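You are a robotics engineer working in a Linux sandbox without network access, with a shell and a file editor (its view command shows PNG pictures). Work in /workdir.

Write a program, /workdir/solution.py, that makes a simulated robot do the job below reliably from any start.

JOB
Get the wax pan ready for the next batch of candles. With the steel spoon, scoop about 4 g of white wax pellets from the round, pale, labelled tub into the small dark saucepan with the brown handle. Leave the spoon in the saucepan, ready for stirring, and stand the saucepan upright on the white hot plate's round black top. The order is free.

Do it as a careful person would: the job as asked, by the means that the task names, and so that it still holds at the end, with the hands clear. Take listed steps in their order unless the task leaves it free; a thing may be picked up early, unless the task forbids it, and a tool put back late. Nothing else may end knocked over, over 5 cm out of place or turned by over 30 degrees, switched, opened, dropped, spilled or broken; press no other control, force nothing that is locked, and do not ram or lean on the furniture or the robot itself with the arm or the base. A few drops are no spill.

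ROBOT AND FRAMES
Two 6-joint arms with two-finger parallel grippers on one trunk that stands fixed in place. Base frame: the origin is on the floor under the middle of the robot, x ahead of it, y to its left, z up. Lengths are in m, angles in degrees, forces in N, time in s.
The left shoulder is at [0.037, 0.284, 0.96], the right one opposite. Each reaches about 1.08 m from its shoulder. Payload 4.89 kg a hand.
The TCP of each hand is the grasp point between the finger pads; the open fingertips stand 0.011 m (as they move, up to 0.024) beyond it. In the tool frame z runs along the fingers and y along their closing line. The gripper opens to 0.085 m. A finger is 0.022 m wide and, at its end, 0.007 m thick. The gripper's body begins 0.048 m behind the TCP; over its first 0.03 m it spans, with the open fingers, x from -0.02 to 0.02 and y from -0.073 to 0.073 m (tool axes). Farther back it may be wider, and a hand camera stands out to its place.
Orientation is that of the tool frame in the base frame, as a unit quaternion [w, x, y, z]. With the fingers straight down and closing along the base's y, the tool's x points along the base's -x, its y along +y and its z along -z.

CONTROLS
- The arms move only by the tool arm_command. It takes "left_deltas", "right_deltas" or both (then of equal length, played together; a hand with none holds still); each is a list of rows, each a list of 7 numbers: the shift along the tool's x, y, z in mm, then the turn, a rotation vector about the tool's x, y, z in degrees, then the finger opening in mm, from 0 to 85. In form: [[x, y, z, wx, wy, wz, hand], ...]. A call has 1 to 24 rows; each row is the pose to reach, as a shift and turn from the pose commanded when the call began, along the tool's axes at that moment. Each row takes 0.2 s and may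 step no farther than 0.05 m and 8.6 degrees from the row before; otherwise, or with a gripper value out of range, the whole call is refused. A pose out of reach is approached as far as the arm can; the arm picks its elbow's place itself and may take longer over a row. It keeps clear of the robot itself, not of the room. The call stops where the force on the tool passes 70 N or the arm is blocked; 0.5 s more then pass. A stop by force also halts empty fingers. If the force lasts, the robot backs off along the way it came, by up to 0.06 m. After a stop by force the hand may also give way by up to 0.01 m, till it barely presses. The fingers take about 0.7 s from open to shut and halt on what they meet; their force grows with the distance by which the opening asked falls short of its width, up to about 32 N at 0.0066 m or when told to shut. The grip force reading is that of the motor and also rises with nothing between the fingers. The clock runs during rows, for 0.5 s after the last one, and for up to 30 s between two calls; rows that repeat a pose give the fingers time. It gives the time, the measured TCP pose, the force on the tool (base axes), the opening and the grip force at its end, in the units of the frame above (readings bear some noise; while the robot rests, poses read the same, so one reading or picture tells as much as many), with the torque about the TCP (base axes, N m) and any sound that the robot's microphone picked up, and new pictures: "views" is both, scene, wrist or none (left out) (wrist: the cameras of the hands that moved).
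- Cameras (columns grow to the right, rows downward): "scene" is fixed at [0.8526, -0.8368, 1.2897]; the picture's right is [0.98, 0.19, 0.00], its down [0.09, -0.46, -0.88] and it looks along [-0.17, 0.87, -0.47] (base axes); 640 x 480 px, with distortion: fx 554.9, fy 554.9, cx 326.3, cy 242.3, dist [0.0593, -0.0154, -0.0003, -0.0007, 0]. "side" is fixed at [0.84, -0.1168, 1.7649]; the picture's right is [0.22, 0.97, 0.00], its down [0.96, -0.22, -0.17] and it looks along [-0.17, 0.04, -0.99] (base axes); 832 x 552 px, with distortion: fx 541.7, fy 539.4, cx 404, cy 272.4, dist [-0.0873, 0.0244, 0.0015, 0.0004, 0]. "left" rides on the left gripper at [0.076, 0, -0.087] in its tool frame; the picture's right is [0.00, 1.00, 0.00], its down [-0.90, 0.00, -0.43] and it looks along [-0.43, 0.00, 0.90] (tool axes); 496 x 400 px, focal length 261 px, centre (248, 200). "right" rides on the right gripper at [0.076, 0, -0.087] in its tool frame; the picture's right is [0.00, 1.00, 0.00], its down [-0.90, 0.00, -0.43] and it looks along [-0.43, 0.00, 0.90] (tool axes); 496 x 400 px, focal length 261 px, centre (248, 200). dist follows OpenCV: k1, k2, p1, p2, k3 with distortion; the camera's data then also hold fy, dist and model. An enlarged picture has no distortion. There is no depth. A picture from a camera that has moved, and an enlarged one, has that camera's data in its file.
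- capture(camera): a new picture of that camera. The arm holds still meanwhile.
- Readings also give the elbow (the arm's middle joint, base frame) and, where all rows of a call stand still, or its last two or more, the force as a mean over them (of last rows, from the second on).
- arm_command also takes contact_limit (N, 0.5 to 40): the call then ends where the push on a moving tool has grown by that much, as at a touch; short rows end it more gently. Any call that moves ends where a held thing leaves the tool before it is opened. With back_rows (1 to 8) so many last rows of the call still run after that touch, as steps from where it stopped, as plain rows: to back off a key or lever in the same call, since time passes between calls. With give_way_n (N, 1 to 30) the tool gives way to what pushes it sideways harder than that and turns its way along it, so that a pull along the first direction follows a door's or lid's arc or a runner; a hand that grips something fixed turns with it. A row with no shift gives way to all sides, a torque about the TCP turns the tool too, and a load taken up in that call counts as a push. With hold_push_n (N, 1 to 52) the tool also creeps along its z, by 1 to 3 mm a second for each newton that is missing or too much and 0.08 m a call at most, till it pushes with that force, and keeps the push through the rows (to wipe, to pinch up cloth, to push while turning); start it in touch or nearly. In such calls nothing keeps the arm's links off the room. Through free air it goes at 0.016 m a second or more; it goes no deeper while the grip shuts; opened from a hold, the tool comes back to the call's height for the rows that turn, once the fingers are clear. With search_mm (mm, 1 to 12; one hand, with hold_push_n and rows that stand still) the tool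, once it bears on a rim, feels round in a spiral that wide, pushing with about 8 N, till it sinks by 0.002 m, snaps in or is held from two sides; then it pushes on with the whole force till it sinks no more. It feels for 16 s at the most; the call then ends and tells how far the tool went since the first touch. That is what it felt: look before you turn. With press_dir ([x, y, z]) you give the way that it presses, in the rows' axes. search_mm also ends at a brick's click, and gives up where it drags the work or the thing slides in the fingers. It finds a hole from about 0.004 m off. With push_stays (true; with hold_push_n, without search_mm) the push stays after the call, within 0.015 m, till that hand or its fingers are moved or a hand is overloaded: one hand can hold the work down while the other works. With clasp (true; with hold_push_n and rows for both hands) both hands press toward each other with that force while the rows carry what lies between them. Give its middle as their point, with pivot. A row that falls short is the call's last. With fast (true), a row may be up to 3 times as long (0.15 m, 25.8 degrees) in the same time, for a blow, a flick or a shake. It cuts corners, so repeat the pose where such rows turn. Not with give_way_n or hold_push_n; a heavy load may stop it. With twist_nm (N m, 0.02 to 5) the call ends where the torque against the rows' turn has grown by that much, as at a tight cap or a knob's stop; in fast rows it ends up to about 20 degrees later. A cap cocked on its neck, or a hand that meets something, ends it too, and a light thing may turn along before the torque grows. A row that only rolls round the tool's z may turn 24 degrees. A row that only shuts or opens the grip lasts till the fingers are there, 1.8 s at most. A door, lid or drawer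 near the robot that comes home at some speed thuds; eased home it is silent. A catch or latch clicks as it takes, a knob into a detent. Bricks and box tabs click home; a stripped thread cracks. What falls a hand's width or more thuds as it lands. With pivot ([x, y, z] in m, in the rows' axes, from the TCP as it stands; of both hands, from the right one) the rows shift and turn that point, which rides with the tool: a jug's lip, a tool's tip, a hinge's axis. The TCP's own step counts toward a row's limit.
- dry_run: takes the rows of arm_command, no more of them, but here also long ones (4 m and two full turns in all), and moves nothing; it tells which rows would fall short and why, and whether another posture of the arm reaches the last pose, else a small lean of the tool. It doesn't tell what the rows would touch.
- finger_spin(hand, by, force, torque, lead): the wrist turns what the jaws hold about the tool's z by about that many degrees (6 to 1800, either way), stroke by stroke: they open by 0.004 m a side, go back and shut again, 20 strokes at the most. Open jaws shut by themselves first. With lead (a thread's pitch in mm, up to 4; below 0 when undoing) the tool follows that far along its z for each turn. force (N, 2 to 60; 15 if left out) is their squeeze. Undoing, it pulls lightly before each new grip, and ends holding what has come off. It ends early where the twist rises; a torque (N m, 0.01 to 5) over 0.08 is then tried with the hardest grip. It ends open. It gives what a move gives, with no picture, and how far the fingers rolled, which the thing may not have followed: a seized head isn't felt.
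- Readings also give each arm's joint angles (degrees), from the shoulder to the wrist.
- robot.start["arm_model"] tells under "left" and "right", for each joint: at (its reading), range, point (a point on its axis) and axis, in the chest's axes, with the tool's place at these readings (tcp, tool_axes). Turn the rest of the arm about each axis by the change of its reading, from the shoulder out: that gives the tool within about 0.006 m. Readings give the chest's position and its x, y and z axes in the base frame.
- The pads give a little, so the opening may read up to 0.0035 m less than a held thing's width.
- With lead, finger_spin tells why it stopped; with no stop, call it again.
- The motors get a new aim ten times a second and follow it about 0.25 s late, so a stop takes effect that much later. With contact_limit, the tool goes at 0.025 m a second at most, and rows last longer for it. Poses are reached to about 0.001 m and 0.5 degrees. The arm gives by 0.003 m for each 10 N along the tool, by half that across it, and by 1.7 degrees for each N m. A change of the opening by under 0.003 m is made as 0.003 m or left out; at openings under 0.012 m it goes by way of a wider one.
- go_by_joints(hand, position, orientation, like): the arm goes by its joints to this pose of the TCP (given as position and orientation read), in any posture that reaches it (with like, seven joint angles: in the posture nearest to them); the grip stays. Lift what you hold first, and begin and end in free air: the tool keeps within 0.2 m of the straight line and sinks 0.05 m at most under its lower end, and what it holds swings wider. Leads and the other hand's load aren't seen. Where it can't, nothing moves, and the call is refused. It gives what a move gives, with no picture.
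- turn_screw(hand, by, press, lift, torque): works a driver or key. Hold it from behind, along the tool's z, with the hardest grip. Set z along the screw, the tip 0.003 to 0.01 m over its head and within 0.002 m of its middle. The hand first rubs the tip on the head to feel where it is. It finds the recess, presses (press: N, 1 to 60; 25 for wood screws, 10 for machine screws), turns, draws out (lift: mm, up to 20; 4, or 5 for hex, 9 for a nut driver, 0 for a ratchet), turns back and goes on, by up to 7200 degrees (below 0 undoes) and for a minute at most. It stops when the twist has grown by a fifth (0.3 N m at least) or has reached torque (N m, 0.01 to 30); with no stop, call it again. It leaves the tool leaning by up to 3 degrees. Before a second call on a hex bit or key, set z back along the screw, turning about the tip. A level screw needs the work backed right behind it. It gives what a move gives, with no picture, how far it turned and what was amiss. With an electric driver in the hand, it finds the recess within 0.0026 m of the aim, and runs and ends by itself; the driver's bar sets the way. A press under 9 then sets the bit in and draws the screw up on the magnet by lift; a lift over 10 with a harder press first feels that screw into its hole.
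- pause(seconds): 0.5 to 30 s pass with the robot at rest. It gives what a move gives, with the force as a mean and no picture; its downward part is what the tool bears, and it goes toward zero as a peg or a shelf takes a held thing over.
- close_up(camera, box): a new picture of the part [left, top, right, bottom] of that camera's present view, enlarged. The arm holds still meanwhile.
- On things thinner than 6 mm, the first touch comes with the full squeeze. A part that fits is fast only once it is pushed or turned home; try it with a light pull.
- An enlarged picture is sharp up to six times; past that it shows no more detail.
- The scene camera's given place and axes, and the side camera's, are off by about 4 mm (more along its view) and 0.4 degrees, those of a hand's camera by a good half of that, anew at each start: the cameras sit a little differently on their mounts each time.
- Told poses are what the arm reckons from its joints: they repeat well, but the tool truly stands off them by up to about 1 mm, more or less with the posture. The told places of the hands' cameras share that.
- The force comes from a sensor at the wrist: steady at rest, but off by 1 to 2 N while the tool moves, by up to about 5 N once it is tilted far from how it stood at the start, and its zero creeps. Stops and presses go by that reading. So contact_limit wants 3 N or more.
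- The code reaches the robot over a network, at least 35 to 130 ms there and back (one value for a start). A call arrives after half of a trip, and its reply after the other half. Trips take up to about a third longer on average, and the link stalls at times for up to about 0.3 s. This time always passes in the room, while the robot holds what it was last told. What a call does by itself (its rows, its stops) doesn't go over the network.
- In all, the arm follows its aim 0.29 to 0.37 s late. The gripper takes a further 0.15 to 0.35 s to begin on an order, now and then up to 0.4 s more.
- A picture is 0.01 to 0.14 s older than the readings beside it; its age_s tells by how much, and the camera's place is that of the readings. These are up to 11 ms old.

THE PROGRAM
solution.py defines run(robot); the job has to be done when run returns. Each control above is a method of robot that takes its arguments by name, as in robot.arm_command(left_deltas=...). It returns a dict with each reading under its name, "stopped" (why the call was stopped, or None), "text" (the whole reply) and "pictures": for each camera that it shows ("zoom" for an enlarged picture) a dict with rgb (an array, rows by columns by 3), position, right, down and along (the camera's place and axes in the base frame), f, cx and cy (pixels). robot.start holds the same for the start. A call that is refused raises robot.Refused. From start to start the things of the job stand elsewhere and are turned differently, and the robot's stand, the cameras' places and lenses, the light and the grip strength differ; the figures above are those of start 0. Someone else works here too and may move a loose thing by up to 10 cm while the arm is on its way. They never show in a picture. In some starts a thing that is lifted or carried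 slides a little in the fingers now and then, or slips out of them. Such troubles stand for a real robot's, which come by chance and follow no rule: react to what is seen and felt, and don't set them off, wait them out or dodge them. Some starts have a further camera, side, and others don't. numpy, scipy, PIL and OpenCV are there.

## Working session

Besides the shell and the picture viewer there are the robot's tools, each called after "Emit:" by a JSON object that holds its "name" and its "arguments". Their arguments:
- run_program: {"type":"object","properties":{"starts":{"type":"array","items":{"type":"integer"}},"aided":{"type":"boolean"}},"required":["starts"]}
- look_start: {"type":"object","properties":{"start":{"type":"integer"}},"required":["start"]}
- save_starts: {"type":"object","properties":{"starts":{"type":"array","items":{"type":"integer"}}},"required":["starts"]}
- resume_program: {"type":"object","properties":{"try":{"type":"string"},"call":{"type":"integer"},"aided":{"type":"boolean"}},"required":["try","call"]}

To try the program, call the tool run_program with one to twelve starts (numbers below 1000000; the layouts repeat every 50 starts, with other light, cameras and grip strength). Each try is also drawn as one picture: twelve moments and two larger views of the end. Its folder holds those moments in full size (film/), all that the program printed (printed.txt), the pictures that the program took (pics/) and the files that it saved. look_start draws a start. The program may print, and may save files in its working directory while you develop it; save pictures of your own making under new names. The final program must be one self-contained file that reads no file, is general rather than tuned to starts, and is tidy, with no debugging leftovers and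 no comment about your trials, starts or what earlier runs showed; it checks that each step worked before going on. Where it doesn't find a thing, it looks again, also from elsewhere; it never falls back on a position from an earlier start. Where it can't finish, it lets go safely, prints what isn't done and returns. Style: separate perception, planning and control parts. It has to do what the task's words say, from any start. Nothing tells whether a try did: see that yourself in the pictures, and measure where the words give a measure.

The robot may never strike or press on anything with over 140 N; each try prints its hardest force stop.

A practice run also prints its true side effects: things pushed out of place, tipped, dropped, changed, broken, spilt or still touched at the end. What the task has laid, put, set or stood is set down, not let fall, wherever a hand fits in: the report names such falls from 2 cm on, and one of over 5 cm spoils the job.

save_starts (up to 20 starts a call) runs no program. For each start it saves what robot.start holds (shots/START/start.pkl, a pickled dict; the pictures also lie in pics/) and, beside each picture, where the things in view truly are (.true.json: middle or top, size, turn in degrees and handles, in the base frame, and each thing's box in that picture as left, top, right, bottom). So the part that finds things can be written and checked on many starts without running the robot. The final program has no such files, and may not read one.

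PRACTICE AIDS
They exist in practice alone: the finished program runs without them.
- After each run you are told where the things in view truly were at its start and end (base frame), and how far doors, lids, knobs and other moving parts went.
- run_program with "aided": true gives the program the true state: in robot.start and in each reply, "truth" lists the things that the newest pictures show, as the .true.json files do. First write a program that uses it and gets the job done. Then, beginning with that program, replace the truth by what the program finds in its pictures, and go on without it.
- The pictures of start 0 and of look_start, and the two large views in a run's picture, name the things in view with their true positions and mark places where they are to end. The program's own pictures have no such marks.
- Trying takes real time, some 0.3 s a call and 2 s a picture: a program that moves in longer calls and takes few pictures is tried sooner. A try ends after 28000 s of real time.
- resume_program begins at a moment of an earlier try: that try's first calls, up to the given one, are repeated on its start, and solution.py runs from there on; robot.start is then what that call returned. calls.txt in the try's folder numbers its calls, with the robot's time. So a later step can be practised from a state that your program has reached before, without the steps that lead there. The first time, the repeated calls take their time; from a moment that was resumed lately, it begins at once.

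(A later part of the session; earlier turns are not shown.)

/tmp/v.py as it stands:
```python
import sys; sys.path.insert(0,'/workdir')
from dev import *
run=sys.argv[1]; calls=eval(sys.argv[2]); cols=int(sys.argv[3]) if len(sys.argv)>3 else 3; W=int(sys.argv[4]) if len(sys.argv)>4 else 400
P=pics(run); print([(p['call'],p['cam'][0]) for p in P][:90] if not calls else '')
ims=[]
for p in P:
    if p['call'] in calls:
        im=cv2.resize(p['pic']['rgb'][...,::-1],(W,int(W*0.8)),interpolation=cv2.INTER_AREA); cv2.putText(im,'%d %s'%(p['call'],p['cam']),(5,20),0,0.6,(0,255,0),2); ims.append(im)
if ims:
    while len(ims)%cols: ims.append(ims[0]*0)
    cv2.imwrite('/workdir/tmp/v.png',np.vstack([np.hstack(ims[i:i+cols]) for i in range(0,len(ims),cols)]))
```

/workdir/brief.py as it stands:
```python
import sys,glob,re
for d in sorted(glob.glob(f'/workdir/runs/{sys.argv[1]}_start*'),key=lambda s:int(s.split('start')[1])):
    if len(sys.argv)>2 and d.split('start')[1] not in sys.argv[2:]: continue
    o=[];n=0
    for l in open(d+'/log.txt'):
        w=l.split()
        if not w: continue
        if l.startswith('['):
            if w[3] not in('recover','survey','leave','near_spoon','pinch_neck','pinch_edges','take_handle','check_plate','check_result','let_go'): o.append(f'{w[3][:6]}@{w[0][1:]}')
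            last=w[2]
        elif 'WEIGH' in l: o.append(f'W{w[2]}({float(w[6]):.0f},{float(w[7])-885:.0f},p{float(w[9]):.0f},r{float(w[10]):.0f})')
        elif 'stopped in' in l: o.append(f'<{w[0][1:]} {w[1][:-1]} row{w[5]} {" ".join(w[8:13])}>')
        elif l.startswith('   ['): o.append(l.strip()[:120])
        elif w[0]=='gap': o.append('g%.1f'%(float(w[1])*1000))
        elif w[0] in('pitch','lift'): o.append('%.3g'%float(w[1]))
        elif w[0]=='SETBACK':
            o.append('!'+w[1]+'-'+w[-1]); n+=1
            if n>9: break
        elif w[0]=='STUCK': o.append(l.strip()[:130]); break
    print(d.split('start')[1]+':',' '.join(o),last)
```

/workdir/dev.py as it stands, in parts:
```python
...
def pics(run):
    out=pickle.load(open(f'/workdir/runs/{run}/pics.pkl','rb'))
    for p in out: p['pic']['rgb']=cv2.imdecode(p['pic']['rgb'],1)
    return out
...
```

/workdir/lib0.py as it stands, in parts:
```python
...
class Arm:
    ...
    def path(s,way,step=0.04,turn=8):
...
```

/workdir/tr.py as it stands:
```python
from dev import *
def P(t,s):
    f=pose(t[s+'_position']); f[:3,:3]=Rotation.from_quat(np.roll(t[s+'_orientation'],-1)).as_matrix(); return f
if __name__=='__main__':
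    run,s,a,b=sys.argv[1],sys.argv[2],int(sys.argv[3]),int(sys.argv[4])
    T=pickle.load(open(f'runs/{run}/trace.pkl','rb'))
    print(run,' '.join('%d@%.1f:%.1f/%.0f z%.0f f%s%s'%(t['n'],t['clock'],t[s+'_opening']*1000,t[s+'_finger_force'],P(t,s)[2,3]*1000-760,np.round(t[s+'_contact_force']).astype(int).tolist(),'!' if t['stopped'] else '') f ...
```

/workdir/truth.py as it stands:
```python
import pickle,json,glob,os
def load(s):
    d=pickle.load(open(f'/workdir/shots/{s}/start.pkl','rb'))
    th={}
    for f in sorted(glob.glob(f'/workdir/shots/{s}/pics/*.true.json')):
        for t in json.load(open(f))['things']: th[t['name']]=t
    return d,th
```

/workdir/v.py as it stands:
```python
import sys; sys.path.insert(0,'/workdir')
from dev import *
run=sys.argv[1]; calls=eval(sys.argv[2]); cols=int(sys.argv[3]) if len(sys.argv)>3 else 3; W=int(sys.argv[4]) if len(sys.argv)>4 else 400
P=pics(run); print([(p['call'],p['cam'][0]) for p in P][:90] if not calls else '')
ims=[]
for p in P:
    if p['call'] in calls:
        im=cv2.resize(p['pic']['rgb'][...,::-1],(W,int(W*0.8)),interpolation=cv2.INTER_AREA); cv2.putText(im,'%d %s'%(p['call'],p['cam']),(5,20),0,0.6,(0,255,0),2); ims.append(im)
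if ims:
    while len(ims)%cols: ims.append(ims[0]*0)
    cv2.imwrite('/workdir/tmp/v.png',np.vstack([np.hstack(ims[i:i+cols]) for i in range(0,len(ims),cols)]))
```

Emit:
{"name": "run_program", "arguments": {"starts": [1,2,6,13,15,18,24,29,30,31,34,35], "aided": true}}

```text
start 1: the program ran to its end; ended at 276 s after 132 calls; force stops 0; side effects: spoon was dropped, not set down; picture: runs/032_start1/film.png
truly, at the start (base frame, m): steel spoon middle [0.835, -0.109, 0.769], turned -89.0 degrees; wax pellet tub middle [0.767, -0.27, 0.798], turned -172.0 degrees; wax pan middle [0.635, 0.223, 0.793], turned 3.0 degrees; hot plate ring top [0.905, 0.047, 0.826], turned -90.0 degrees
truly, at the end (base frame, m): steel spoon middle [0.825, -0.311, 0.826], turned -63.0 degrees; wax pellet tub middle [0.81, -0.268, 0.798], turned -159.0 degrees; wax pan middle [0.635, 0.223, 0.793], turned 3.0 degrees; hot plate ring top [0.905, 0.047, 0.826], turned -90.0 degrees; foil mould middle [0.921, -0.341, 0.767], turned 58.0 degrees; foil mould middle [0.998, -0.331, 0.767], turned -81.0 degrees; foil mould middle [0.996, -0.29, 0.767], turned -119.0 degrees; wax-filled foil mould middle [0.919, -0.154, 0.767], turned 93.0 degrees; foil mould middle [1.034, -0.273, 0.767], turned 138.0 degrees; foil mould middle [0.979, -0.182, 0.767], turned -69.0 degrees; foil mould middle [0.956, -0.136, 0.767], turned 129.0 degrees; foil mould middle [1.023, -0.196, 0.767], turned 56.0 degrees; foil mould middle [1.055, -0.236, 0.767], turned 19.0 degrees; foil mould middle [1.011, -0.156, 0.767], turned -87.0 degrees; tabbed wick middle [1.108, -0.268, 0.774], turned -3.0 degrees; foil mould middle [1.003, -0.115, 0.767], turned -135.0 degrees
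truly, parts that move: hot plate knob turns from 0 (shut) to 240 (open) degrees: 0 at the start, 0 to 0 on the way, -0 at the end
Stopping: found no way to scoop.
Could not take the hands clear: The spoon slipped out of the fingers.
Not done: the pellets in the pan; the spoon in the pan; the pan on the hot plate.

start 2: the program ran to its end; ended at 286 s after 150 calls; force stops 0; side effects: none; picture: runs/032_start2/film.png
truly, at the start (base frame, m): steel spoon middle [0.829, -0.201, 0.769], turned -96.0 degrees; wax pellet tub middle [0.702, -0.305, 0.798], turned -147.0 degrees; wax pan middle [0.64, -0.029, 0.793], turned -140.0 degrees; hot plate ring top [0.916, -0.054, 0.826], turned -97.0 degrees
truly, at the end (base frame, m): steel spoon middle [0.89, -0.087, 0.87], turned -130.0 degrees; wax pellet tub middle [0.701, -0.3, 0.798], turned -148.0 degrees; wax pan middle [0.897, -0.009, 0.858], turned 110.0 degrees; hot plate ring top [0.916, -0.054, 0.826], turned -97.0 degrees; hot plate middle [0.912, -0.051, 0.793], turned -94.0 degrees; hot plate knob middle [0.826, -0.072, 0.792], turned to 0.0 degrees (shut 0.0, open 240.0); square felt mat middle [0.92, -0.051, 0.761], its own corners [[0.839, 0.052, 0.761], [0.819, -0.134, 0.761], [1.0, -0.154, 0.761], [1.02, 0.032, 0.761]], 100% lying open; wax-filled foil mould middle [0.906, -0.255, 0.767], turned 86.0 degrees; foil mould middle [0.946, -0.242, 0.767], turned 122.0 degrees; foil mould middle [0.966, -0.197, 0.767], turned 138.0 degrees; foil mould middle [0.995, -0.227, 0.767], turned -142.0 degrees; foil mould middle [0.962, -0.29, 0.767], turned -76.0 degrees; foil mould middle [0.998, -0.268, 0.767], turned -94.0 degrees; hot plate cord middle [1.025, 0.22, 0.797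]; lilac paint jar lid middle [1.108, 0.146, 0.817], turned -83.0 degrees; orange pen middle [1.162, 0.009, 0.835], turned -167.0 degrees
truly, parts that move: hot plate knob turns from 0 (shut) to 240 (open) degrees: 0 at the start, 0 to 0 on the way, 0 at the end
The pan was let go on purpose; looking again.
Done, with about 3.7 g of pellets.

start 6: the program ran to its end; ended at 398 s after 187 calls; force stops 0; side effects: spilled 10 ml or g; something was spilt; picture: runs/032_start6/film.png
truly, at the start (base frame, m): steel spoon middle [0.866, -0.012, 0.769], turned -84.0 degrees; wax pellet tub middle [0.633, -0.177, 0.798], turned 50.0 degrees; wax pan middle [0.676, 0.21, 0.793], turned -121.0 degrees; hot plate ring top [0.919, 0.151, 0.826], turned -84.0 degrees
truly, at the end (base frame, m): steel spoon middle [0.923, 0.109, 0.87], turned -80.0 degrees; wax pellet tub middle [0.631, -0.168, 0.798], turned 50.0 degrees; wax pan middle [0.899, 0.197, 0.858], turned 110.0 degrees; hot plate ring top [0.919, 0.151, 0.826], turned -84.0 degrees; hot plate middle [0.914, 0.152, 0.793], turned -82.0 degrees; hot plate knob middle [0.835, 0.113, 0.792], turned to 0.0 degrees (shut 0.0, open 240.0); square felt mat middle [0.923, 0.154, 0.761], its own corners [[0.821, 0.237, 0.761], [0.842, 0.051, 0.761], [1.023, 0.072, 0.761], [1.002, 0.258, 0.761]], 100% lying open; lilac paint jar lid middle [1.063, 0.388, 0.817], turned -70.0 degrees; hot plate cord middle [0.965, 0.441, 0.797]; foil mould middle [0.999, 0.022, 0.767], turned 151.0 degrees; orange pen middle [1.146, 0.266, 0.835], turned -155.0 degrees; wax-filled foil mould middle [0.954, -0.048, 0.767], turned 99.0 degrees; yellow pen middle [1.146, 0.28, 0.834], turned -74.0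 degrees; pencil middle [1.146, 0.289, 0.838], turned -126.0 degrees; pink marker middle [1.152, 0.263, 0.837], turned 71.0 degrees; lilac paint jar middle [1.063, 0.388, 0.79], turned -70.0 degrees
truly, parts that move: hot plate knob turns from 0 (shut) to 240 (open) degrees: 0 at the start, 0 to 0 on the way, 0 at the end; blue socket switch turns from -13 (shut) to 13 (open) degrees: 13 at the start, 13 to 13 on the way, 13 at the end; second yellow socket switch turns from -13 (shut) to 13 (open) degrees: 13 at the start, 13 to 13 on the way, 13 at the end
The spoon slipped out of the fingers; looking again.
The spoon was let go on purpose; looking again.
The pan slipped out of the fingers; looking again.
Done, with about 3.9 g of pellets.

start 13: the program ran to its end; ended at 738 s after 349 calls; force stops 0; side effects: spilled 7 ml or g; something was spilt; picture: runs/032_start13/film.png
truly, at the start (base frame, m): steel spoon middle [0.827, -0.215, 0.769], turned -95.0 degrees; wax pellet tub middle [0.592, -0.25, 0.798], turned 9.0 degrees; wax pan middle [0.713, 0.181, 0.793], turned 60.0 degrees; hot plate ring top [0.912, -0.066, 0.826], turned -96.0 degrees; hot plate knob middle [0.822, -0.086, 0.792], turned to 0.0 degrees (shut 0.0, open 240.0); wax-filled foil mould middle [0.906, -0.267, 0.767], turned 87.0 degrees; hot plate middle [0.907, -0.064, 0.794], turned -93.0 degrees; phone charger middle [0.877, 0.407, 0.771], turned -98.0 degrees
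truly, at the end (base frame, m): steel spoon middle [0.659, -0.35, 0.768], turned -89.0 degrees; wax pellet tub middle [0.613, -0.216, 0.798], turned 7.0 degrees; wax pan middle [0.713, 0.181, 0.793], turned 60.0 degrees; hot plate ring top [0.912, -0.066, 0.826], turned -96.0 degrees; foil mould middle [0.89, -0.454, 0.767], turned 52.0 degrees; wax-filled foil mould middle [0.906, -0.267, 0.767], turned 87.0 degrees; foil mould middle [0.967, -0.451, 0.767], turned -87.0 degrees; foil mould middle [0.97, -0.41, 0.767], turned -124.0 degrees; foil mould middle [0.963, -0.301, 0.767], turned -75.0 degrees; foil mould middle [0.945, -0.253, 0.767], turned 123.0 degrees; foil mould middle [1.009, -0.397, 0.767], turned 132.0 degrees; foil mould middle [1.006, -0.319, 0.767], turned 50.0 degrees; foil mould middle [0.998, -0.278, 0.767], turned -92.0 degrees; foil mould middle [1.033, -0.362, 0.767], turned 13.0 degrees; foil mould middle [0.964, -0.208, 0.767], turned 139.0 degrees; hot plate knob middle [0.822, -0.086, 0.792], turned to -0.0 degrees (shut 0.0, open 240.0)
truly, parts that move: hot plate knob turns from 0 (shut) to 240 (open) degrees: 0 at the start, 0 to 0 on the way, -0 at the end; blue socket switch turns from -13 (shut) to 13 (open) degrees: 13 at the start, 13 to 13 on the way, 13 at the end
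The spoon is no longer in its place; looking again.
The tub is no longer in its place; looking again.
The pan is no longer in its place; looking again.
The spoon slipped out of the fingers; looking again.
The spoon slipped out of the fingers; looking again.
Stopping: found no way to scoop.
Not done: the pellets in the pan; the spoon in the pan; the pan on the hot plate.

start 15: the program ran to its end; ended at 244 s after 115 calls; force stops 0; side effects: none; picture: runs/032_start15/film.png
truly, at the start (base frame, m): steel spoon middle [0.853, -0.231, 0.769], turned -94.0 degrees; wax pellet tub middle [0.735, -0.28, 0.798], turned -46.0 degrees; wax pan middle [0.669, 0.073, 0.793], turned 53.0 degrees; hot plate ring top [0.935, -0.081, 0.826], turned -94.0 degrees
truly, at the end (base frame, m): steel spoon middle [0.943, -0.119, 0.87], turned -70.0 degrees; wax pellet tub middle [0.731, -0.268, 0.798], turned -47.0 degrees; wax pan middle [0.933, -0.029, 0.858], turned 89.0 degrees; hot plate ring top [0.935, -0.081, 0.826], turned -94.0 degrees; hot plate middle [0.93, -0.079, 0.793], turned -92.0 degrees; hot plate knob middle [0.845, -0.103, 0.792], turned to 0.0 degrees (shut 0.0, open 240.0); square felt mat middle [0.938, -0.078, 0.761], its own corners [[0.852, 0.022, 0.761], [0.841, -0.165, 0.761], [1.023, -0.177, 0.761], [1.034, 0.01, 0.761]], 100% lying open; lilac paint jar lid middle [1.117, 0.128, 0.817], turned -80.0 degrees; hot plate cord middle [1.031, 0.198, 0.797]; foil mould middle [0.99, -0.221, 0.767], turned 141.0 degrees; orange pen middle [1.178, -0.007, 0.835], turned -165.0 degrees; wax-filled foil mould middle [0.933, -0.282, 0.767], turned 89.0 degrees; yellow pen middle [1.18, 0.006, 0.834], turned -84.0 degrees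; pencil middle [1.182, 0.016, 0.838], turned -136.0 degrees; stencil brush middle [1.19, 0.011, 0.863], turned 156.0 degrees; foil mould middle [0.972, -0.267, 0.767], turned 124.0 degrees
truly, parts that move: hot plate knob turns from 0 (shut) to 240 (open) degrees: 0 at the start, 0 to 0 on the way, 0 at the end; blue socket switch turns from -13 (shut) to 13 (open) degrees: 13 at the start, 13 to 13 on the way, 13 at the end
Done, with about 4.1 g of pellets.

start 18: the program ran to its end; ended at 356 s after 178 calls; force stops 0; side effects: none; picture: runs/032_start18/film.png
truly, at the start (base frame, m): steel spoon middle [0.847, -0.272, 0.769], turned -96.0 degrees; wax pellet tub middle [0.601, -0.256, 0.798], turned 86.0 degrees; wax pan middle [0.697, 0.127, 0.793], turned -115.0 degrees; hot plate ring top [0.935, -0.126, 0.826], turned -97.0 degrees; hot plate knob middle [0.845, -0.144, 0.792], turned to 0.0 degrees (shut 0.0, open 240.0); wax-filled foil mould middle [0.924, -0.327, 0.767], turned 86.0 degrees; foil mould middle [0.903, -0.513, 0.767], turned 51.0 degrees; foil mould middle [0.963, -0.313, 0.767], turned 122.0 degrees; foil mould middle [0.98, -0.362, 0.767], turned -76.0 degrees; hot plate middle [0.93, -0.123, 0.794], turned -94.0 degrees; foil mould middle [0.984, -0.269, 0.767], turned 138.0 degrees; foil mould middle [0.984, -0.471, 0.767], turned -126.0 degrees
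truly, at the end (base frame, m): steel spoon middle [0.929, -0.166, 0.871], turned -97.0 degrees; wax pellet tub middle [0.6, -0.249, 0.798], turned 86.0 degrees; wax pan middle [0.919, -0.077, 0.858], turned 105.0 degrees; hot plate ring top [0.935, -0.126, 0.826], turned -97.0 degrees; hot plate middle [0.93, -0.124, 0.794], turned -94.0 degrees; hot plate knob middle [0.845, -0.144, 0.792], turned to 0.0 degrees (shut 0.0, open 240.0); square felt mat middle [0.939, -0.124, 0.761], its own corners [[0.858, -0.02, 0.761], [0.837, -0.206, 0.761], [1.018, -0.226, 0.761], [1.039, -0.04, 0.761]], 100% lying open; lilac paint jar lid middle [1.127, 0.074, 0.817], turned -83.0 degrees; hot plate cord middle [1.044, 0.147, 0.797]; foil mould middle [0.984, -0.269, 0.767], turned 138.0 degrees; orange pen middle [1.181, -0.064, 0.835], turned -167.0 degrees; lilac paint jar middle [1.127, 0.074, 0.79], turned -83.0 degrees; wax-filled foil mould middle [0.924, -0.327, 0.767], turned 86.0 degrees; foil mould middle [0.963, -0.313, 0.767], turned 122.0 degrees; pink pen cup middle [1.194, -0.057, 0.819], turned -97.0 degrees; foil mould middle [1.012, -0.299, 0.767], turned -142.0 degrees
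truly, parts that move: hot plate knob turns from 0 (shut) to 240 (open) degrees: 0 at the start, 0 to 0 on the way, 0 at the end; blue socket switch turns from -13 (shut) to 13 (open) degrees: 13 at the start, 13 to 13 on the way, 13 at the end; second yellow socket switch turns from -13 (shut) to 13 (open) degrees: 13 at the start, 13 to 13 on the way, 13 at the end; green socket switch turns from -13 (shut) to 13 (open) degrees: 13 at the start, 13 to 13 on the way, 13 at the end; red socket switch turns from -13 (shut) to 13 (open) degrees: 13 at the start, 13 to 13 on the way, 13 at the end
The pan slipped out of the fingers; looking again.
The pan slipped out of the fingers; looking again.
Done, with about 3.7 g of pellets.

start 24: the program ran to its end; ended at 259 s after 125 calls; force stops 0; side effects: none; picture: runs/032_start24/film.png
truly, at the start (base frame, m): steel spoon middle [0.907, 0.005, 0.769], turned -84.0 degrees; wax pellet tub middle [0.723, -0.114, 0.798], turned -61.0 degrees; wax pan middle [0.799, 0.112, 0.793], turned -80.0 degrees; hot plate ring top [0.96, 0.167, 0.826], turned -84.0 degrees
truly, at the end (base frame, m): steel spoon middle [0.968, 0.124, 0.87], turned -75.0 degrees; wax pellet tub middle [0.721, -0.105, 0.798], turned -61.0 degrees; wax pan middle [0.941, 0.212, 0.858], turned 110.0 degrees; hot plate ring top [0.96, 0.167, 0.826], turned -84.0 degrees; hot plate middle [0.955, 0.168, 0.794], turned -82.0 degrees; hot plate knob middle [0.876, 0.13, 0.792], turned to 0.0 degrees (shut 0.0, open 240.0); square felt mat middle [0.964, 0.17, 0.761], its own corners [[0.862, 0.254, 0.761], [0.883, 0.068, 0.761], [1.064, 0.088, 0.761], [1.043, 0.274, 0.761]], 100% lying open; lilac paint jar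 lid middle [1.104, 0.404, 0.817], turned -70.0 degrees; hot plate cord middle [1.006, 0.458, 0.797]; orange pen middle [1.187, 0.282, 0.835], turned -155.0 degrees; yellow pen middle [1.187, 0.296, 0.834], turned -74.0 degrees; pink marker middle [1.193, 0.279, 0.837], turned 71.0 degrees; pencil middle [1.187, 0.305, 0.838], turned -126.0 degrees; stencil brush middle [1.195, 0.302, 0.863], turned 166.0 degrees; lilac paint jar middle [1.104, 0.404, 0.79], turned -70.0 degrees; screwdriver middle [1.201, 0.289, 0.839], turned 161.0 degrees
truly, parts that move: hot plate knob turns from 0 (shut) to 240 (open) degrees: 0 at the start, 0 to 0 on the way, 0 at the end
Done, with about 4.3 g of pellets.

start 29: the program ran to its end; ended at 279 s after 130 calls; force stops 0; side effects: none; picture: runs/032_start29/film.png
truly, at the start (base frame, m): steel spoon middle [0.926, -0.028, 0.769], turned -85.0 degrees; wax pellet tub middle [0.776, -0.056, 0.798], turned 129.0 degrees; wax pan middle [0.711, 0.244, 0.793], turned -51.0 degrees; hot plate ring top [0.984, 0.133, 0.826], turned -86.0 degrees
truly, at the end (base frame, m): steel spoon middle [0.987, 0.09, 0.87], turned -83.0 degrees; wax pellet tub middle [0.772, -0.041, 0.798], turned 128.0 degrees; wax pan middle [0.966, 0.179, 0.858], turned 110.0 degrees; hot plate ring top [0.984, 0.132, 0.826], turned -86.0 degrees; hot plate middle [0.979, 0.134, 0.793], turned -83.0 degrees; hot plate knob middle [0.899, 0.097, 0.792], turned to 0.0 degrees (shut 0.0, open 240.0); square felt mat middle [0.987, 0.136, 0.761], its own corners [[0.888, 0.222, 0.761], [0.904, 0.035, 0.761], [1.085, 0.051, 0.761], [1.069, 0.237, 0.761]], 100% lying open; wax-filled foil mould middle [1.012, -0.067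, 0.767], turned 97.0 degrees; foil mould middle [1.06, 0.002, 0.767], turned 149.0 degrees; foil mould middle [1.048, -0.046, 0.767], turned 133.0 degrees; lilac paint jar lid middle [1.133, 0.366, 0.817], turned -72.0 degrees; foil mould middle [1.094, -0.022, 0.767], turned -131.0 degrees; hot plate cord middle [1.037, 0.422, 0.797]; foil mould middle [1.074, -0.09, 0.767], turned -65.0 degrees; orange pen middle [1.213, 0.242, 0.835], turned -156.0 degrees; yellow pen middle [1.213, 0.255, 0.834], turned -75.0 degrees
truly, parts that move: hot plate knob turns from 0 (shut) to 240 (open) degrees: 0 at the start, 0 to 0 on the way, 0 at the end; blue socket switch turns from -13 (shut) to 13 (open) degrees: 13 at the start, 13 to 13 on the way, 13 at the end; second yellow socket switch turns from -13 (shut) to 13 (open) degrees: 13 at the start, 13 to 13 on the way, 13 at the end; green socket switch turns from -13 (shut) to 13 (open) degrees: 13 at the start, 13 to 13 on the way, 13 at the end
The spoon slipped out of the fingers; looking again.
Done, with about 4.0 g of pellets.

start 30: the program ran to its end; ended at 236 s after 112 calls; force stops 0; side effects: none; picture: runs/032_start30/film.png
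truly, at the start (base frame, m): steel spoon middle [0.9, -0.066, 0.769], turned -85.0 degrees; wax pellet tub middle [0.786, -0.131, 0.798], turned 41.0 degrees; wax pan middle [0.647, 0.076, 0.793], turned -94.0 degrees; hot plate ring top [0.959, 0.094, 0.826], turned -86.0 degrees
truly, at the end (base frame, m): steel spoon middle [0.949, 0.055, 0.87], turned -104.0 degrees; wax pellet tub middle [0.784, -0.121, 0.798], turned 40.0 degrees; wax pan middle [0.939, 0.142, 0.858], turned 110.0 degrees; hot plate ring top [0.958, 0.095, 0.826], turned -86.0 degrees; hot plate middle [0.953, 0.096, 0.793], turned -83.0 degrees; hot plate knob middle [0.873, 0.059, 0.792], turned to 0.0 degrees (shut 0.0, open 240.0); square felt mat middle [0.962, 0.098, 0.761], its own corners [[0.863, 0.184, 0.761], [0.878, -0.003, 0.761], [1.06, 0.012, 0.761], [1.044, 0.199, 0.761]], 100% lying open; wax-filled foil mould middle [0.987, -0.105, 0.767], turned 97.0 degrees; foil mould middle [1.034, -0.037, 0.767], turned 149.0 degrees; foil mould middle [1.023, -0.084, 0.767], turned 133.0 degrees; lilac paint jar lid middle [1.109, 0.327, 0.817], turned -72.0 degrees; hot plate cord middle [1.013, 0.384, 0.797]; foil mould middle [1.068, -0.061, 0.767], turned -131.0 degrees; orange pen middle [1.188, 0.203, 0.835], turned -156.0 degrees; yellow pen middle [1.188, 0.216, 0.834], turned -76.0 degrees; foil mould middle [1.048, -0.129, 0.767], turned -65.0 degrees
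truly, parts that move: hot plate knob turns from 0 (shut) to 240 (open) degrees: 0 at the start, 0 to 0 on the way, 0 at the end; blue socket switch turns from -13 (shut) to 13 (open) degrees: 13 at the start, 13 to 13 on the way, 13 at the end
Done, with about 3.8 g of pellets.

start 31: the program ran to its end; ended at 288 s after 140 calls; force stops 0; side effects: none; picture: runs/032_start31/film.png
truly, at the start (base frame, m): steel spoon middle [0.92, -0.134, 0.769], turned -89.0 degrees; wax pellet tub middle [0.803, -0.06, 0.798], turned 51.0 degrees; wax pan middle [0.766, 0.235, 0.793], turned 7.0 degrees; hot plate ring top [0.988, 0.023, 0.826], turned -89.0 degrees; hot plate knob middle [0.901, -0.007, 0.792], turned to 0.0 degrees (shut 0.0, open 240.0)
truly, at the end (base frame, m): steel spoon middle [0.981, -0.02, 0.87], turned -107.0 degrees; wax pellet tub middle [0.802, -0.056, 0.798], turned 51.0 degrees; wax pan middle [0.969, 0.068, 0.858], turned 110.0 degrees; hot plate ring top [0.988, 0.021, 0.826], turned -89.0 degrees; hot plate middle [0.983, 0.023, 0.793], turned -87.0 degrees; hot plate knob middle [0.901, -0.009, 0.792], turned to 0.0 degrees (shut 0.0, open 240.0); square felt mat middle [0.992, 0.025, 0.761], its own corners [[0.898, 0.117, 0.761], [0.902, -0.07, 0.761], [1.084, -0.066, 0.761], [1.08, 0.121, 0.761]], 100% lying open; wax-filled foil mould middle [1.004, -0.178, 0.767], turned 93.0 degrees; foil mould middle [1.055, -0.113, 0.767], turned 146.0 degrees; foil mould middle [1.041, -0.16, 0.767], turned 129.0 degrees; lilac paint jar lid middle [1.152, 0.246, 0.817], turned -75.0 degrees; foil mould middle [1.088, -0.139, 0.767], turned -134.0 degrees; hot plate cord middle [1.06, 0.307, 0.797];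 foil mould middle [1.064, -0.205, 0.767], turned -69.0 degrees; orange pen middle [1.224, 0.117, 0.835], turned -160.0 degrees; yellow pen middle [1.225, 0.13, 0.834], turned -79.0 degrees
truly, parts that move: hot plate knob turns from 0 (shut) to 240 (open) degrees: 0 at the start, 0 to 0 on the way, 0 at the end; blue socket switch turns from -13 (shut) to 13 (open) degrees: 13 at the start, 13 to 13 on the way, 13 at the end; second yellow socket switch turns from -13 (shut) to 13 (open) degrees: 13 at the start, 13 to 13 on the way, 13 at the end; green socket switch turns from -13 (shut) to 13 (open) degrees: 13 at the start, 13 to 13 on the way, 13 at the end
Done, with about 3.8 g of pellets.

start 34: the program ran to its end; ended at 346 s after 170 calls; force stops 0; side effects: none; picture: runs/032_start34/film.png
truly, at the start (base frame, m): steel spoon middle [0.883, -0.034, 0.769], turned -85.0 degrees; wax pellet tub middle [0.768, -0.073, 0.798], turned -109.0 degrees; wax pan middle [0.704, 0.452, 0.793], turned 94.0 degrees; hot plate ring top [0.939, 0.127, 0.826], turned -85.0 degrees; hot plate knob middle [0.854, 0.091, 0.792], turned to 0.0 degrees (shut 0.0, open 240.0)
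truly, at the end (base frame, m): steel spoon middle [0.931, 0.089, 0.871], turned -99.0 degrees; wax pellet tub middle [0.785, -0.052, 0.798], turned -109.0 degrees; wax pan middle [0.934, 0.179, 0.858], turned 96.0 degrees; hot plate ring top [0.939, 0.127, 0.826], turned -85.0 degrees; hot plate middle [0.934, 0.128, 0.793], turned -82.0 degrees; hot plate knob middle [0.855, 0.091, 0.792], turned to 0.0 degrees (shut 0.0, open 240.0); square felt mat middle [0.943, 0.13, 0.761], its own corners [[0.842, 0.215, 0.761], [0.86, 0.029, 0.761], [1.041, 0.046, 0.761], [1.024, 0.232, 0.761]], 100% lying open; wax-filled foil mould middle [0.97, -0.072, 0.767], turned 98.0 degrees; foil mould middle [1.016, -0.003, 0.767], turned 150.0 degrees; foil mould middle [1.005, -0.051, 0.767], turned 133.0 degrees; lilac paint jar lid middle [1.087, 0.362, 0.817], turned -71.0 degrees; orange pen middle [1.167, 0.238, 0.835], turned -156.0 degrees; hot plate cord middle [0.99, 0.417, 0.797]; yellow pen middle [1.167, 0.252, 0.834], turned -75.0 degrees; pencil middle [1.168, 0.261, 0.838], turned -127.0 degrees; pink marker middle [1.174, 0.235, 0.837], turned 70.0 degrees
truly, parts that move: hot plate knob turns from 0 (shut) to 240 (open) degrees: 0 at the start, 0 to 0 on the way, 0 at the end; blue socket switch turns from -13 (shut) to 13 (open) degrees: 13 at the start, 13 to 13 on the way, 13 at the end; second yellow socket switch turns from -13 (shut) to 13 (open) degrees: 13 at the start, 13 to 13 on the way, 13 at the end
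Done, with about 4.2 g of pellets.

start 35: the program ran to its end; ended at 374 s after 172 calls; force stops 0; side effects: none; picture: runs/032_start35/film.png
truly, at the start (base frame, m): steel spoon middle [0.925, -0.092, 0.769], turned -89.0 degrees; wax pellet tub middle [0.73, -0.257, 0.798], turned 36.0 degrees; wax pan middle [0.755, -0.01, 0.793], turned -40.0 degrees; hot plate ring top [0.994, 0.065, 0.826], turned -90.0 degrees; foil mould middle [1.012, -0.324, 0.767], turned 58.0 degrees
truly, at the end (base frame, m): steel spoon middle [0.976, 0.028, 0.87], turned -127.0 degrees; wax pellet tub middle [0.758, -0.228, 0.798], turned 35.0 degrees; wax pan middle [0.974, 0.112, 0.858], turned 110.0 degrees; hot plate ring top [0.994, 0.064, 0.826], turned -90.0 degrees; hot plate middle [0.989, 0.066, 0.793], turned -87.0 degrees; hot plate knob middle [0.907, 0.035, 0.792], turned to 0.0 degrees (shut 0.0, open 240.0); square felt mat middle [0.998, 0.068, 0.761], its own corners [[0.904, 0.16, 0.761], [0.907, -0.027, 0.761], [1.09, -0.024, 0.761], [1.086, 0.163, 0.761]], 100% lying open; wax-filled foil mould middle [1.009, -0.136, 0.767], turned 93.0 degrees; foil mould middle [1.061, -0.071, 0.767], turned 145.0 degrees; foil mould middle [1.046, -0.118, 0.767], turned 129.0 degrees; foil mould middle [1.093, -0.097, 0.767], turned -135.0 degrees; lilac paint jar lid middle [1.159, 0.287, 0.817], turned -75.0 degrees; hot plate cord middle [1.067, 0.35, 0.797]; foil mould middle [1.069, -0.164, 0.767], turned -69.0 degrees; orange pen middle [1.23, 0.158, 0.835], turned -160.0 degrees; foil mould middle [1.101, -0.138, 0.767], turned -87.0 degrees
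truly, parts that move: hot plate knob turns from 0 (shut) to 240 (open) degrees: 0 at the start, 0 to 0 on the way, 0 at the end
Done, with about 3.9 g of pellets.
```

```bash
cd /workdir; python brief.py 032 1 6 13 34 35 31 29 18
```

```text
1: locate@10 park_s@16 g13.2 locate@26 park_s@32 g13.2 locate@42 hand_o@48 g13.5 take_f@56 g2.5 W0.00(-179,-4,p27,r-1) scoop@70 W3.32(-183,-4,p27,r1) scoop@85 W2.74(-186,-3,p28,r1) scoop@100 W3.25(-180,-5,p26,r0) scoop@115 W2.59(-179,-6,p27,r3) scoop@130 STUCK found no way to scoop [('work', 1319), ('dose', 1528), ('scoop', 1556), ('needed', 1291)] r=972]
6: locate@10 g17.6 hand_o@26 g13.2 <33 t=84.0 row9 the held thing left the> !spoon-fingers locate@34 park_s@41 g14.1 locate@51 hand_o@57 g14.1 take_f@65 g2.3 !spoon-purpose locate@76 park_s@82 g13.2 locate@92 hand_o@98 g13.2 take_f@106 g2.3 W0.00(-99,-6,p26,r1) scoop@121 W3.93(-103,-4,p28,r0) serve@136 carry_@144 check_@147 g16.8 <156 t=347.0 row6 the held thing left the> !pan-fingers carry_@163 check_@166 g16.8 r=6107]
13: locate@10 hand_o@16 !spoon-place locate@27 park_s@33 g14.1 locate@43 hand_o@49 g14.1 take_f@57 g2.2 W0.00(-278,-4,p27,r1) scoop@71 !tub-place W0.00(-281,-7,p26,r0) scoop@88 W4.41(-279,-4,p29,r0) 43 shed@103 W3.90(-280,-6,p26,r-0) serve@115 !pan-place W3.24(-280,-5,p26,r-1) scoop@132 W3.50(-281,-3,p28,r2) scoop@147 W4.90(-280,-7,p27,r6) 44.7 shed@162 W3.27(-280,-6,p27,r-0) scoop@174 [176 t=346.6] right hand out of reach, approached as far as the arm can: row 8 (row 8: the arm would meet the robot's bo [181 t=358.7] right hand out of reach, approached as far as the arm can: row 2 (row 2: the arm would meet the robot's bo <183 t=361.2 row8 the held thing left the> !spoon-fingers locate@183 park_s@189 g13.3 locate@200 hand_o@206 g13.7 take_f@215 g2.2 W0.00(-278,-5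,p26,r0) scoop@229 W1.80(-279,-5,p25,r0) scoop@244 W1.20(-280,-9,p30,r1) scoop@259 <261 t=539.4 row5 the held thing left the> !spoon-fingers locate@261 park_s@267 g14.1 locate@278 hand_o@284 g14.1 take_f@293 g2.2 W0.00(-279,-6,p27,r-0) scoop@308 W1.61(-280,-5,p26,r0) scoop@323 W0.78(-280,-5,p26,r-2) scoop@338 STUCK found no way to scoop [('work', 1319), ('dose', 1528), ('scoop', 1556), ('needed', 1291)] r=2482]
18: locate@10 g17.6 park_s@26 g12.7 locate@37 hand_o@43 g13.2 take_f@51 g2.4 W0.00(-301,-7,p26,r-0) scoop@66 W5.08(-305,-4,p27,r2) 45.3 shed@81 W4.61(-300,-4,p28,r-0) 49.3 shed@93 W3.72(-300,-6,p26,r0) serve@105 carry_@113 check_@117 g16.8 <126 t=270.2 row5 the held thing left the> !pan-fingers carry_@134 check_@137 g16.8 <146 t=306.4 row4 the held thing left the> !pan-fingers carry_@154 check_@157 g16.8 r=7509]
29: locate@10 g17.7 park_s@26 g13.3 <34 t=93.0 row8 the held thing left the> !spoon-fingers locate@35 park_s@41 g13.9 locate@54 hand_o@60 g13.9 take_f@67 g2.5 W0.00(-118,-7,p27,r-0) scoop@83 W3.98(-120,-4,p27,r0) serve@98 carry_@106 check_@109 g16.7 r=5066]
31: locate@10 g17.7 park_s@25 g13.6 locate@36 park_s@42 g13.3 locate@52 hand_o@58 g13.3 take_f@67 g2.4 W0.00(-117,-8,p27,r-0) scoop@81 W4.67(-120,-4,p28,r-0) 43.9 shed@96 W3.80(-119,-6,p26,r-0) serve@108 carry_@116 check_@119 g16.7 r=4602]
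34: locate@10 park_s@16 g13.6 locate@27 hand_o@33 g13.2 take_f@42 g2.4 W0.00(-119,-8,p26,r0) scoop@57 W3.65(-120,-5,p27,r0) scoop@72 W3.54(-123,-4,p26,r1) scoop@87 W5.04(-121,-6,p27,r-0) 45.1 shed@102 W4.86(-119,-4,p28,r0) 49.1 shed@114 W4.53(-119,-5,p27,r-0) 53.1 shed@126 W4.16(-120,-6,p27,r0) serve@138 carry_@146 check_@149 g16.8 r=5237]
35: locate@10 g17.6 park_s@26 g12.8 locate@37 hand_o@43 g13.1 take_f@51 g2.3 W0.00(-118,-6,p26,r-0) scoop@65 W3.68(-121,-7,p28,r0) scoop@80 W3.11(-120,-5,p27,r0) scoop@95 W3.44(-120,-5,p28,r-0) scoop@110 W3.44(-120,-5,p26,r-1) scoop@125 W3.89(-120,-4,p28,r1) serve@140 carry_@148 check_@151 g16.7 r=5272]
```

```bash
cd /workdir && for s in 1 35 34; do echo "== $s"; grep -A3 "scoop" runs/032_start$s/log.txt | grep "yaw\|track" | cut -c1-110 | awk '{printf "%s;", $0} END {print ""}' | sed 's/  track tub agree//g; s/true \[[^]]*\]//g'; done; echo == 13; grep "yaw\|out of reach" runs/032_start13/log.txt | cut -c1-250; echo == 6; tail -32 runs/032_start6/log.txt | cut -c1-140; python tr.py 032_start6 left 146 160
```

```text
== 1
  yaw 105 drift [0.0, 0.0, 0.0]; 0.89 [8.8, -21.5, 0.0] ; 0.87 [-3.9, 15.6, 0.0] ;  yaw -15 drift [-4.0, 16.0, 0.0]; 0.72 [1.3, 1.2, 0.0] ; 0.72 [11.0, -2.8, 0.0] ;  yaw 45 drift [7.0, 13.0, 0.0]; 0.71 [-1.6, -0.1, 0.0] ; 0.67 [11.3, 11.3, 0.0] ;  yaw -15 drift [18.0, 24.0, 0.0]; 0.76 [1.6, 0.3, 0.0] ; 0.73 [15.0, -3.1, 0.0] ;  yaw None drift [33.0, 21.0, 0.0];
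== 35
  yaw 105 drift [0.0, 0.0, 0.0]; 0.89 [-0.5, -1.8, 0.0] ; 0.88 [-3.8, 10.8, 0.0] ;  yaw -15 drift [-4.0, 11.0, 0.0]; 0.83 [-0.2, 0.8, 0.0] ; 0.81 [16.4, -2.6, 0.0] ;  yaw 105 drift [13.0, 8.0, 0.0]; 0.89 [0.3, 0.0, 0.0] ; 0.87 [-4.1, 11.9, 0.0] ;  yaw -15 drift [9.0, 20.0, 0.0]; 0.82 [-0.0, 0.2, 0.0] ; 0.80 [12.6, -3.6, 0.0] ;  yaw 60 drift [21.0, 16.0, 0.0]; 0.85 [0.5, 0.2, 0.0] ; 0.84 [6.5, 12.0, 0.0] ;
== 34
  yaw 105 drift [0.0, 0.0, 0.0]; 0.90 [0.5, -0.1, 0.0] ; 0.88 [-2.7, 12.7, 0.0] ;  yaw -15 drift [-3.0, 13.0, 0.0]; 0.81 [0.5, -0.4, 0.0] ; 0.80 [9.2, -3.2, 0.0] ;  yaw 45 drift [6.0, 10.0, 0.0]; 0.83 [-0.2, 0.4, 0.0] ; 0.80 [10.7, 11.1, 0.0] ;
== 13
  yaw 105 drift [0.0, 0.0, 0.0]
  yaw 105 drift [0.0, 0.0, 0.0]
  yaw -15 drift [-2.0, 7.0, 0.0]
  yaw 135 drift [11.0, 3.0, 0.0]
  yaw 45 drift [3.0, 10.0, 0.0]
   [176 t=346.6] right hand out of reach, approached as far as the arm can: row 8 (row 8: the arm would meet the robot's body; short by 0.004 m and 1.0 degrees)
   [181 t=358.7] right hand out of reach, approached as far as the arm can: row 2 (row 2: the arm would meet the robot's body; short by 0.007 m and 0.0 degrees)
  yaw 135 drift [13.0, 20.0, 0.0]
  yaw -15 drift [4.0, 29.0, 0.0]
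  yaw 135 drift [19.0, 26.0, 0.0]
  yaw 135 drift [19.0, 26.0, 0.0]
  yaw -15 drift [8.0, 37.0, 0.0]
  yaw None drift [23.0, 34.0, 0.0]
== 6
  feel False [-0.3, -0.2, -0.0]
  gap 0.0168
[151 t=343 r=3041] check_plate
  track plate agree 0.96 [-1.7, -1.0, 0.0] true [-2.4, -2.1, 0.0]
  inhand 2.1 0.4 1.6 -0.0 -0.7 0.5 0.91
  inhand 3.8 0.6 -1.2 -0.0 -2.3 0.5 0.91
   [156 t=347.0] stopped in row 6 (left hand): the held thing left the tool; the commanded pose is now the measured one
SETBACK pan slipped out of the fingers
[156 t=347 r=3433] recover
[156 t=347 r=3433] survey
  find pan 697.7 278.7 760.0 111.3 0.0 0.0 best agree 0.81 true 697.6 276.3 760.0 111.0 0.0 0.0
[163 t=357 r=4409] carry_pan
  track pan agree 0.86 [-1.5, 0.2, 0.0] true [-1.4, 2.5, 0.0]
[166 t=374 r=5436] check_spoon
  LEAN pan 691.2 295.9 780.3 101.4 26.9 3.1 0.82
[167 t=374 r=5443] take_handle
  feel False [-0.1, 0.5, -0.2]
  gap 0.0168
[170 t=381 r=5632] check_plate
  track plate agree 0.96 [-0.3, 0.1, 0.0] true [-2.8, -1.9, 0.0]
  inhand 0.9 1.1 1.3 -0.0 -0.8 1.2 0.91
  inhand 1.4 1.3 0.2 -0.0 -1.6 1.2 0.91
  inhand 2.6 1.0 0.2 -0.0 -2.0 1.1 0.86
  inhand 3.5 -0.1 0.2 -0.0 -2.6 0.1 0.85
[178 t=387 r=5825] check_plate
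  track plate agree 0.88 [0.1, -0.1, 0.0] true [-2.7, -2.0, 0.0]
  inhand 3.0 0.0 -0.1 -0.0 -2.6 0.1 0.87
  feel True [-0.4, 0.1, 12.4]
[185 t=397 r=6100] check_result
  track pan agree 0.79 [0.2, -2.7, 0.0] true [-2.2, 3.3, 1.0]
  LEAN pan 910.9 169.3 843.2 100.5 26.5 1.9 0.70
[187 t=397 r=6107] let_go
032_start6 146@336.0:44.7/0 z99 f[0, 2, 0] 149@337.9:44.7/0 z88 f[1, 1, 0] 150@341.5:44.7/0 z48 f[2, 1, 1] 151@343.5:16.8/39 z48 f[2, 1, 0] 154@344.9:16.8/39 z57 f[1, 2, -4] 156@347.0:0.0/32 z138 f[1, 1, 0]! 158@354.2:0.0/32 z303 f[0, 0, 0] 160@356.1:0.0/32 z278 f[0, 0, 1]
```

```bash
cd /workdir && python v.py 032_start6 "[]" | tail -c 10; python - <<'E'
import sys; sys.path.insert(0,'/workdir')
from dev import *
P=pics('032_start6'); print([(p['call'],p['cam'][0]) for p in P if p['call']>150])
P13=pics('032_start13'); print([(p['call'],p['cam'][0]) for p in P13 if 170<p['call']<275])
P1=pics('032_start1'); print([(p['call'],p['cam'][0]) for p in P1])
E
python tr.py 032_start13 right 175 184; python tr.py 032_start13 right 259 262; for s in 18; do python tr.py 032_start$s left 120 128;  python tr.py 032_start$s left 140 148; done; head -22 runs/032_start1/log.txt | tail -17 | cut -c1-130
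```

```text
87, 'r')]
[(152, 'r'), (153, 'l'), (155, 'l'), (159, 'l'), (161, 'l'), (163, 'l'), (166, 'l'), (167, 'l'), (171, 'r'), (172, 'l'), (174, 'l'), (176, 'l'), (178, 'l'), (179, 'r'), (181, 'l'), (186, 'l'), (187, 'r')]
[(172, 'z'), (174, 'z'), (177, 'r'), (182, 'r'), (185, 'r'), (187, 'r'), (189, 'r'), (202, 'r'), (204, 'r'), (206, 'r'), (210, 'l'), (225, 'z'), (227, 'z'), (229, 'z'), (232, 'r'), (237, 'r'), (240, 'z'), (242, 'z'), (244, 'z'), (247, 'r'), (252, 'r'), (255, 'z'), (257, 'z'), (259, 'z'), (263, 'r'), (265, 'r'), (267, 'r'), (270, 'r')]
[(0, 's'), (0, 'r'), (0, 'l'), (0, 's'), (3, 'l'), (5, 'l'), (8, 'r'), (10, 'r'), (12, 'r'), (14, 'r'), (16, 'r'), (18, 'r'), (28, 'r'), (30, 'r'), (32, 'r'), (34, 'r'), (44, 'r'), (46, 'r'), (48, 'r'), (51, 'l'), (66, 'z'), (68, 'z'), (70, 'z'), (73, 'r'), (78, 'r'), (81, 'z'), (83, 'z'), (85, 'z'), (88, 'r'), (93, 'r'), (96, 'z'), (98, 'z'), (100, 'z'), (103, 'r'), (108, 'r'), (111, 'z'), (113, 'z'), (115, 'z'), (118, 'r'), (123, 'r'), (126, 'z'), (128, 'z'), (130, 'z')]
032_start13 176@346.6:1.9/16 z193 f[-1, 0, 1] 178@349.2:1.9/16 z161 f[0, 0, 1] 179@354.6:1.9/17 z114 f[-1, 0, 0] 180@357.7:1.9/16 z168 f[-1, 0, 1] 181@358.7:1.9/17 z189 f[-1, 1, 1] 183@361.2:0.0/18 z167 f[-2, 0, 2]! 184@365.3:0.0/19 z202 f[0, 0, 0]
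032_start13 261@539.4:0.0/18 z186 f[-2, 0, 2]! 262@543.1:0.0/18 z203 f[0, -1, 0]
032_start18 120@265.9:44.8/0 z48 f[-1, -1, -1] 121@267.5:16.8/38 z48 f[0, 0, -1] 124@268.7:16.8/39 z57 f[-1, -1, -4] 126@270.2:0.0/31 z112 f[-1, -1, -1]! 127@271.3:0.0/31 z140 f[-1, -1, -1]
032_start18 140@302.0:44.8/0 z49 f[-1, -1, -1] 141@303.7:16.8/39 z49 f[-2, -1, -1] 144@305.0:16.8/38 z59 f[-1, -1, -4] 146@306.4:0.0/31 z105 f[-1, -1, -1]! 147@307.4:0.0/30 z140 f[-1, -1, -1]
[10 t=13 r=110] locate_spoon
  find tub None best agree 0.00 true 767.0 -270.0 760.0 0.0 0.0 0.0
  find pan 790.2 -284.0 760.0 -50.5 0.0 0.0 best agree 0.47 true 577.6 220.0 760.0 3.0 0.0 0.0
  SPOON 834.0 -48.1 771.4 90.3 -0.1 -15.0 agree 0.76 () ([0.0, 1.0, -1.0], 14)
[16 t=41 r=149] park_spoon
[16 t=41 r=149] pinch_edges
  track spoon agree 0.75 [0.8, -0.4, 0.0] true [0.9, 0.5, -0.1]
  feel True [-0.9, -0.2, 6.3]
  gap 0.0132
  feel False [-0.2, 0.0, 0.5]
[26 t=61 r=188] locate_spoon
  find tub None best agree 0.00 true 767.0 -270.0 760.0 0.0 0.0 0.0
  find pan None best agree 0.29 true 577.6 220.0 760.0 3.0 0.0 0.0
  SPOON 783.6 -29.7 770.8 88.9 0.2 9.7 agree 0.86 () ([1.0, 0.0, 0.0], 11)
[32 t=66 r=203] park_spoon
[32 t=66 r=204] pinch_edges
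  track spoon agree 0.89 [-0.6, -0.1, 0.0] true [1.0, 0.2, -0.7]
```

```bash
cd /workdir && cat mv.py; python mv.py 032_start1 032_start13 032_start6 | cut -c1-1500; python v.py 032_start13 "[177,182,187,252,263,265]" 3 400
```

```text
from dev import *
for run in sys.argv[1:]:
    last={}
    for p in pics(run):
        for n in ('wax pan','hot plate ring','wax pellet tub'):
            t=p['truth'][n]; k=(np.array(t.get('centre',t.get('top'))),t['yaw'])
            if n in last and (length(k[0]-last[n][0])>0.0016 or abs(k[1]-last[n][1])>1.5): print(run,p['call'],n,((k[0]-last[n][0])*1000).round(),k[1]-last[n][1])
            last[n]=k
032_start1 66 wax pellet tub [ 10. -20.   0.] 15.0
032_start1 78 wax pellet tub [-4. 16.  0.] -1.0
032_start1 93 wax pellet tub [10. -3.  0.] 0.0
032_start1 108 wax pellet tub [12. 12.  0.] 0.0
032_start1 123 wax pellet tub [15. -3.  0.] -1.0
032_start13 96 wax pellet tub [-1.  7.  0.] -1.0
032_start13 140 wax pellet tub [12. -4.  0.] 0.0
032_start13 155 wax pellet tub [-8.  8.  0.] 0.0
032_start13 182 wax pellet tub [9. 9. 0.] 0.0
032_start13 237 wax pellet tub [-10.  10.   0.] -1.0
032_start13 252 wax pellet tub [16. -4.  0.] 0.0
032_start13 316 wax pellet tub [-12.  11.   0.] 0.0
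032_start13 331 wax pellet tub [15. -3.  0.] 0.0
032_start6 28 wax pan [  6. 102.   0.] 231.0
032_start6 129 wax pellet tub [-2.  9.  0.] 0.0
032_start6 155 wax pan [ 0. -1.  8.] 0.0
032_start6 159 wax pan [-5. 19. -8.] 1.0
032_start6 174 wax pan [ 1.  0. 10.] -1.0
032_start6 176 wax pan [ 0.  0. 79.] 1.0
032_start6 178 wax pan [101. -62.   0.] -1.0
032_start6 181 wax pan [120. -70.  -1.] -1.0
032_start6 186 wax pan [  0.  -1. -23.] 0.0
```

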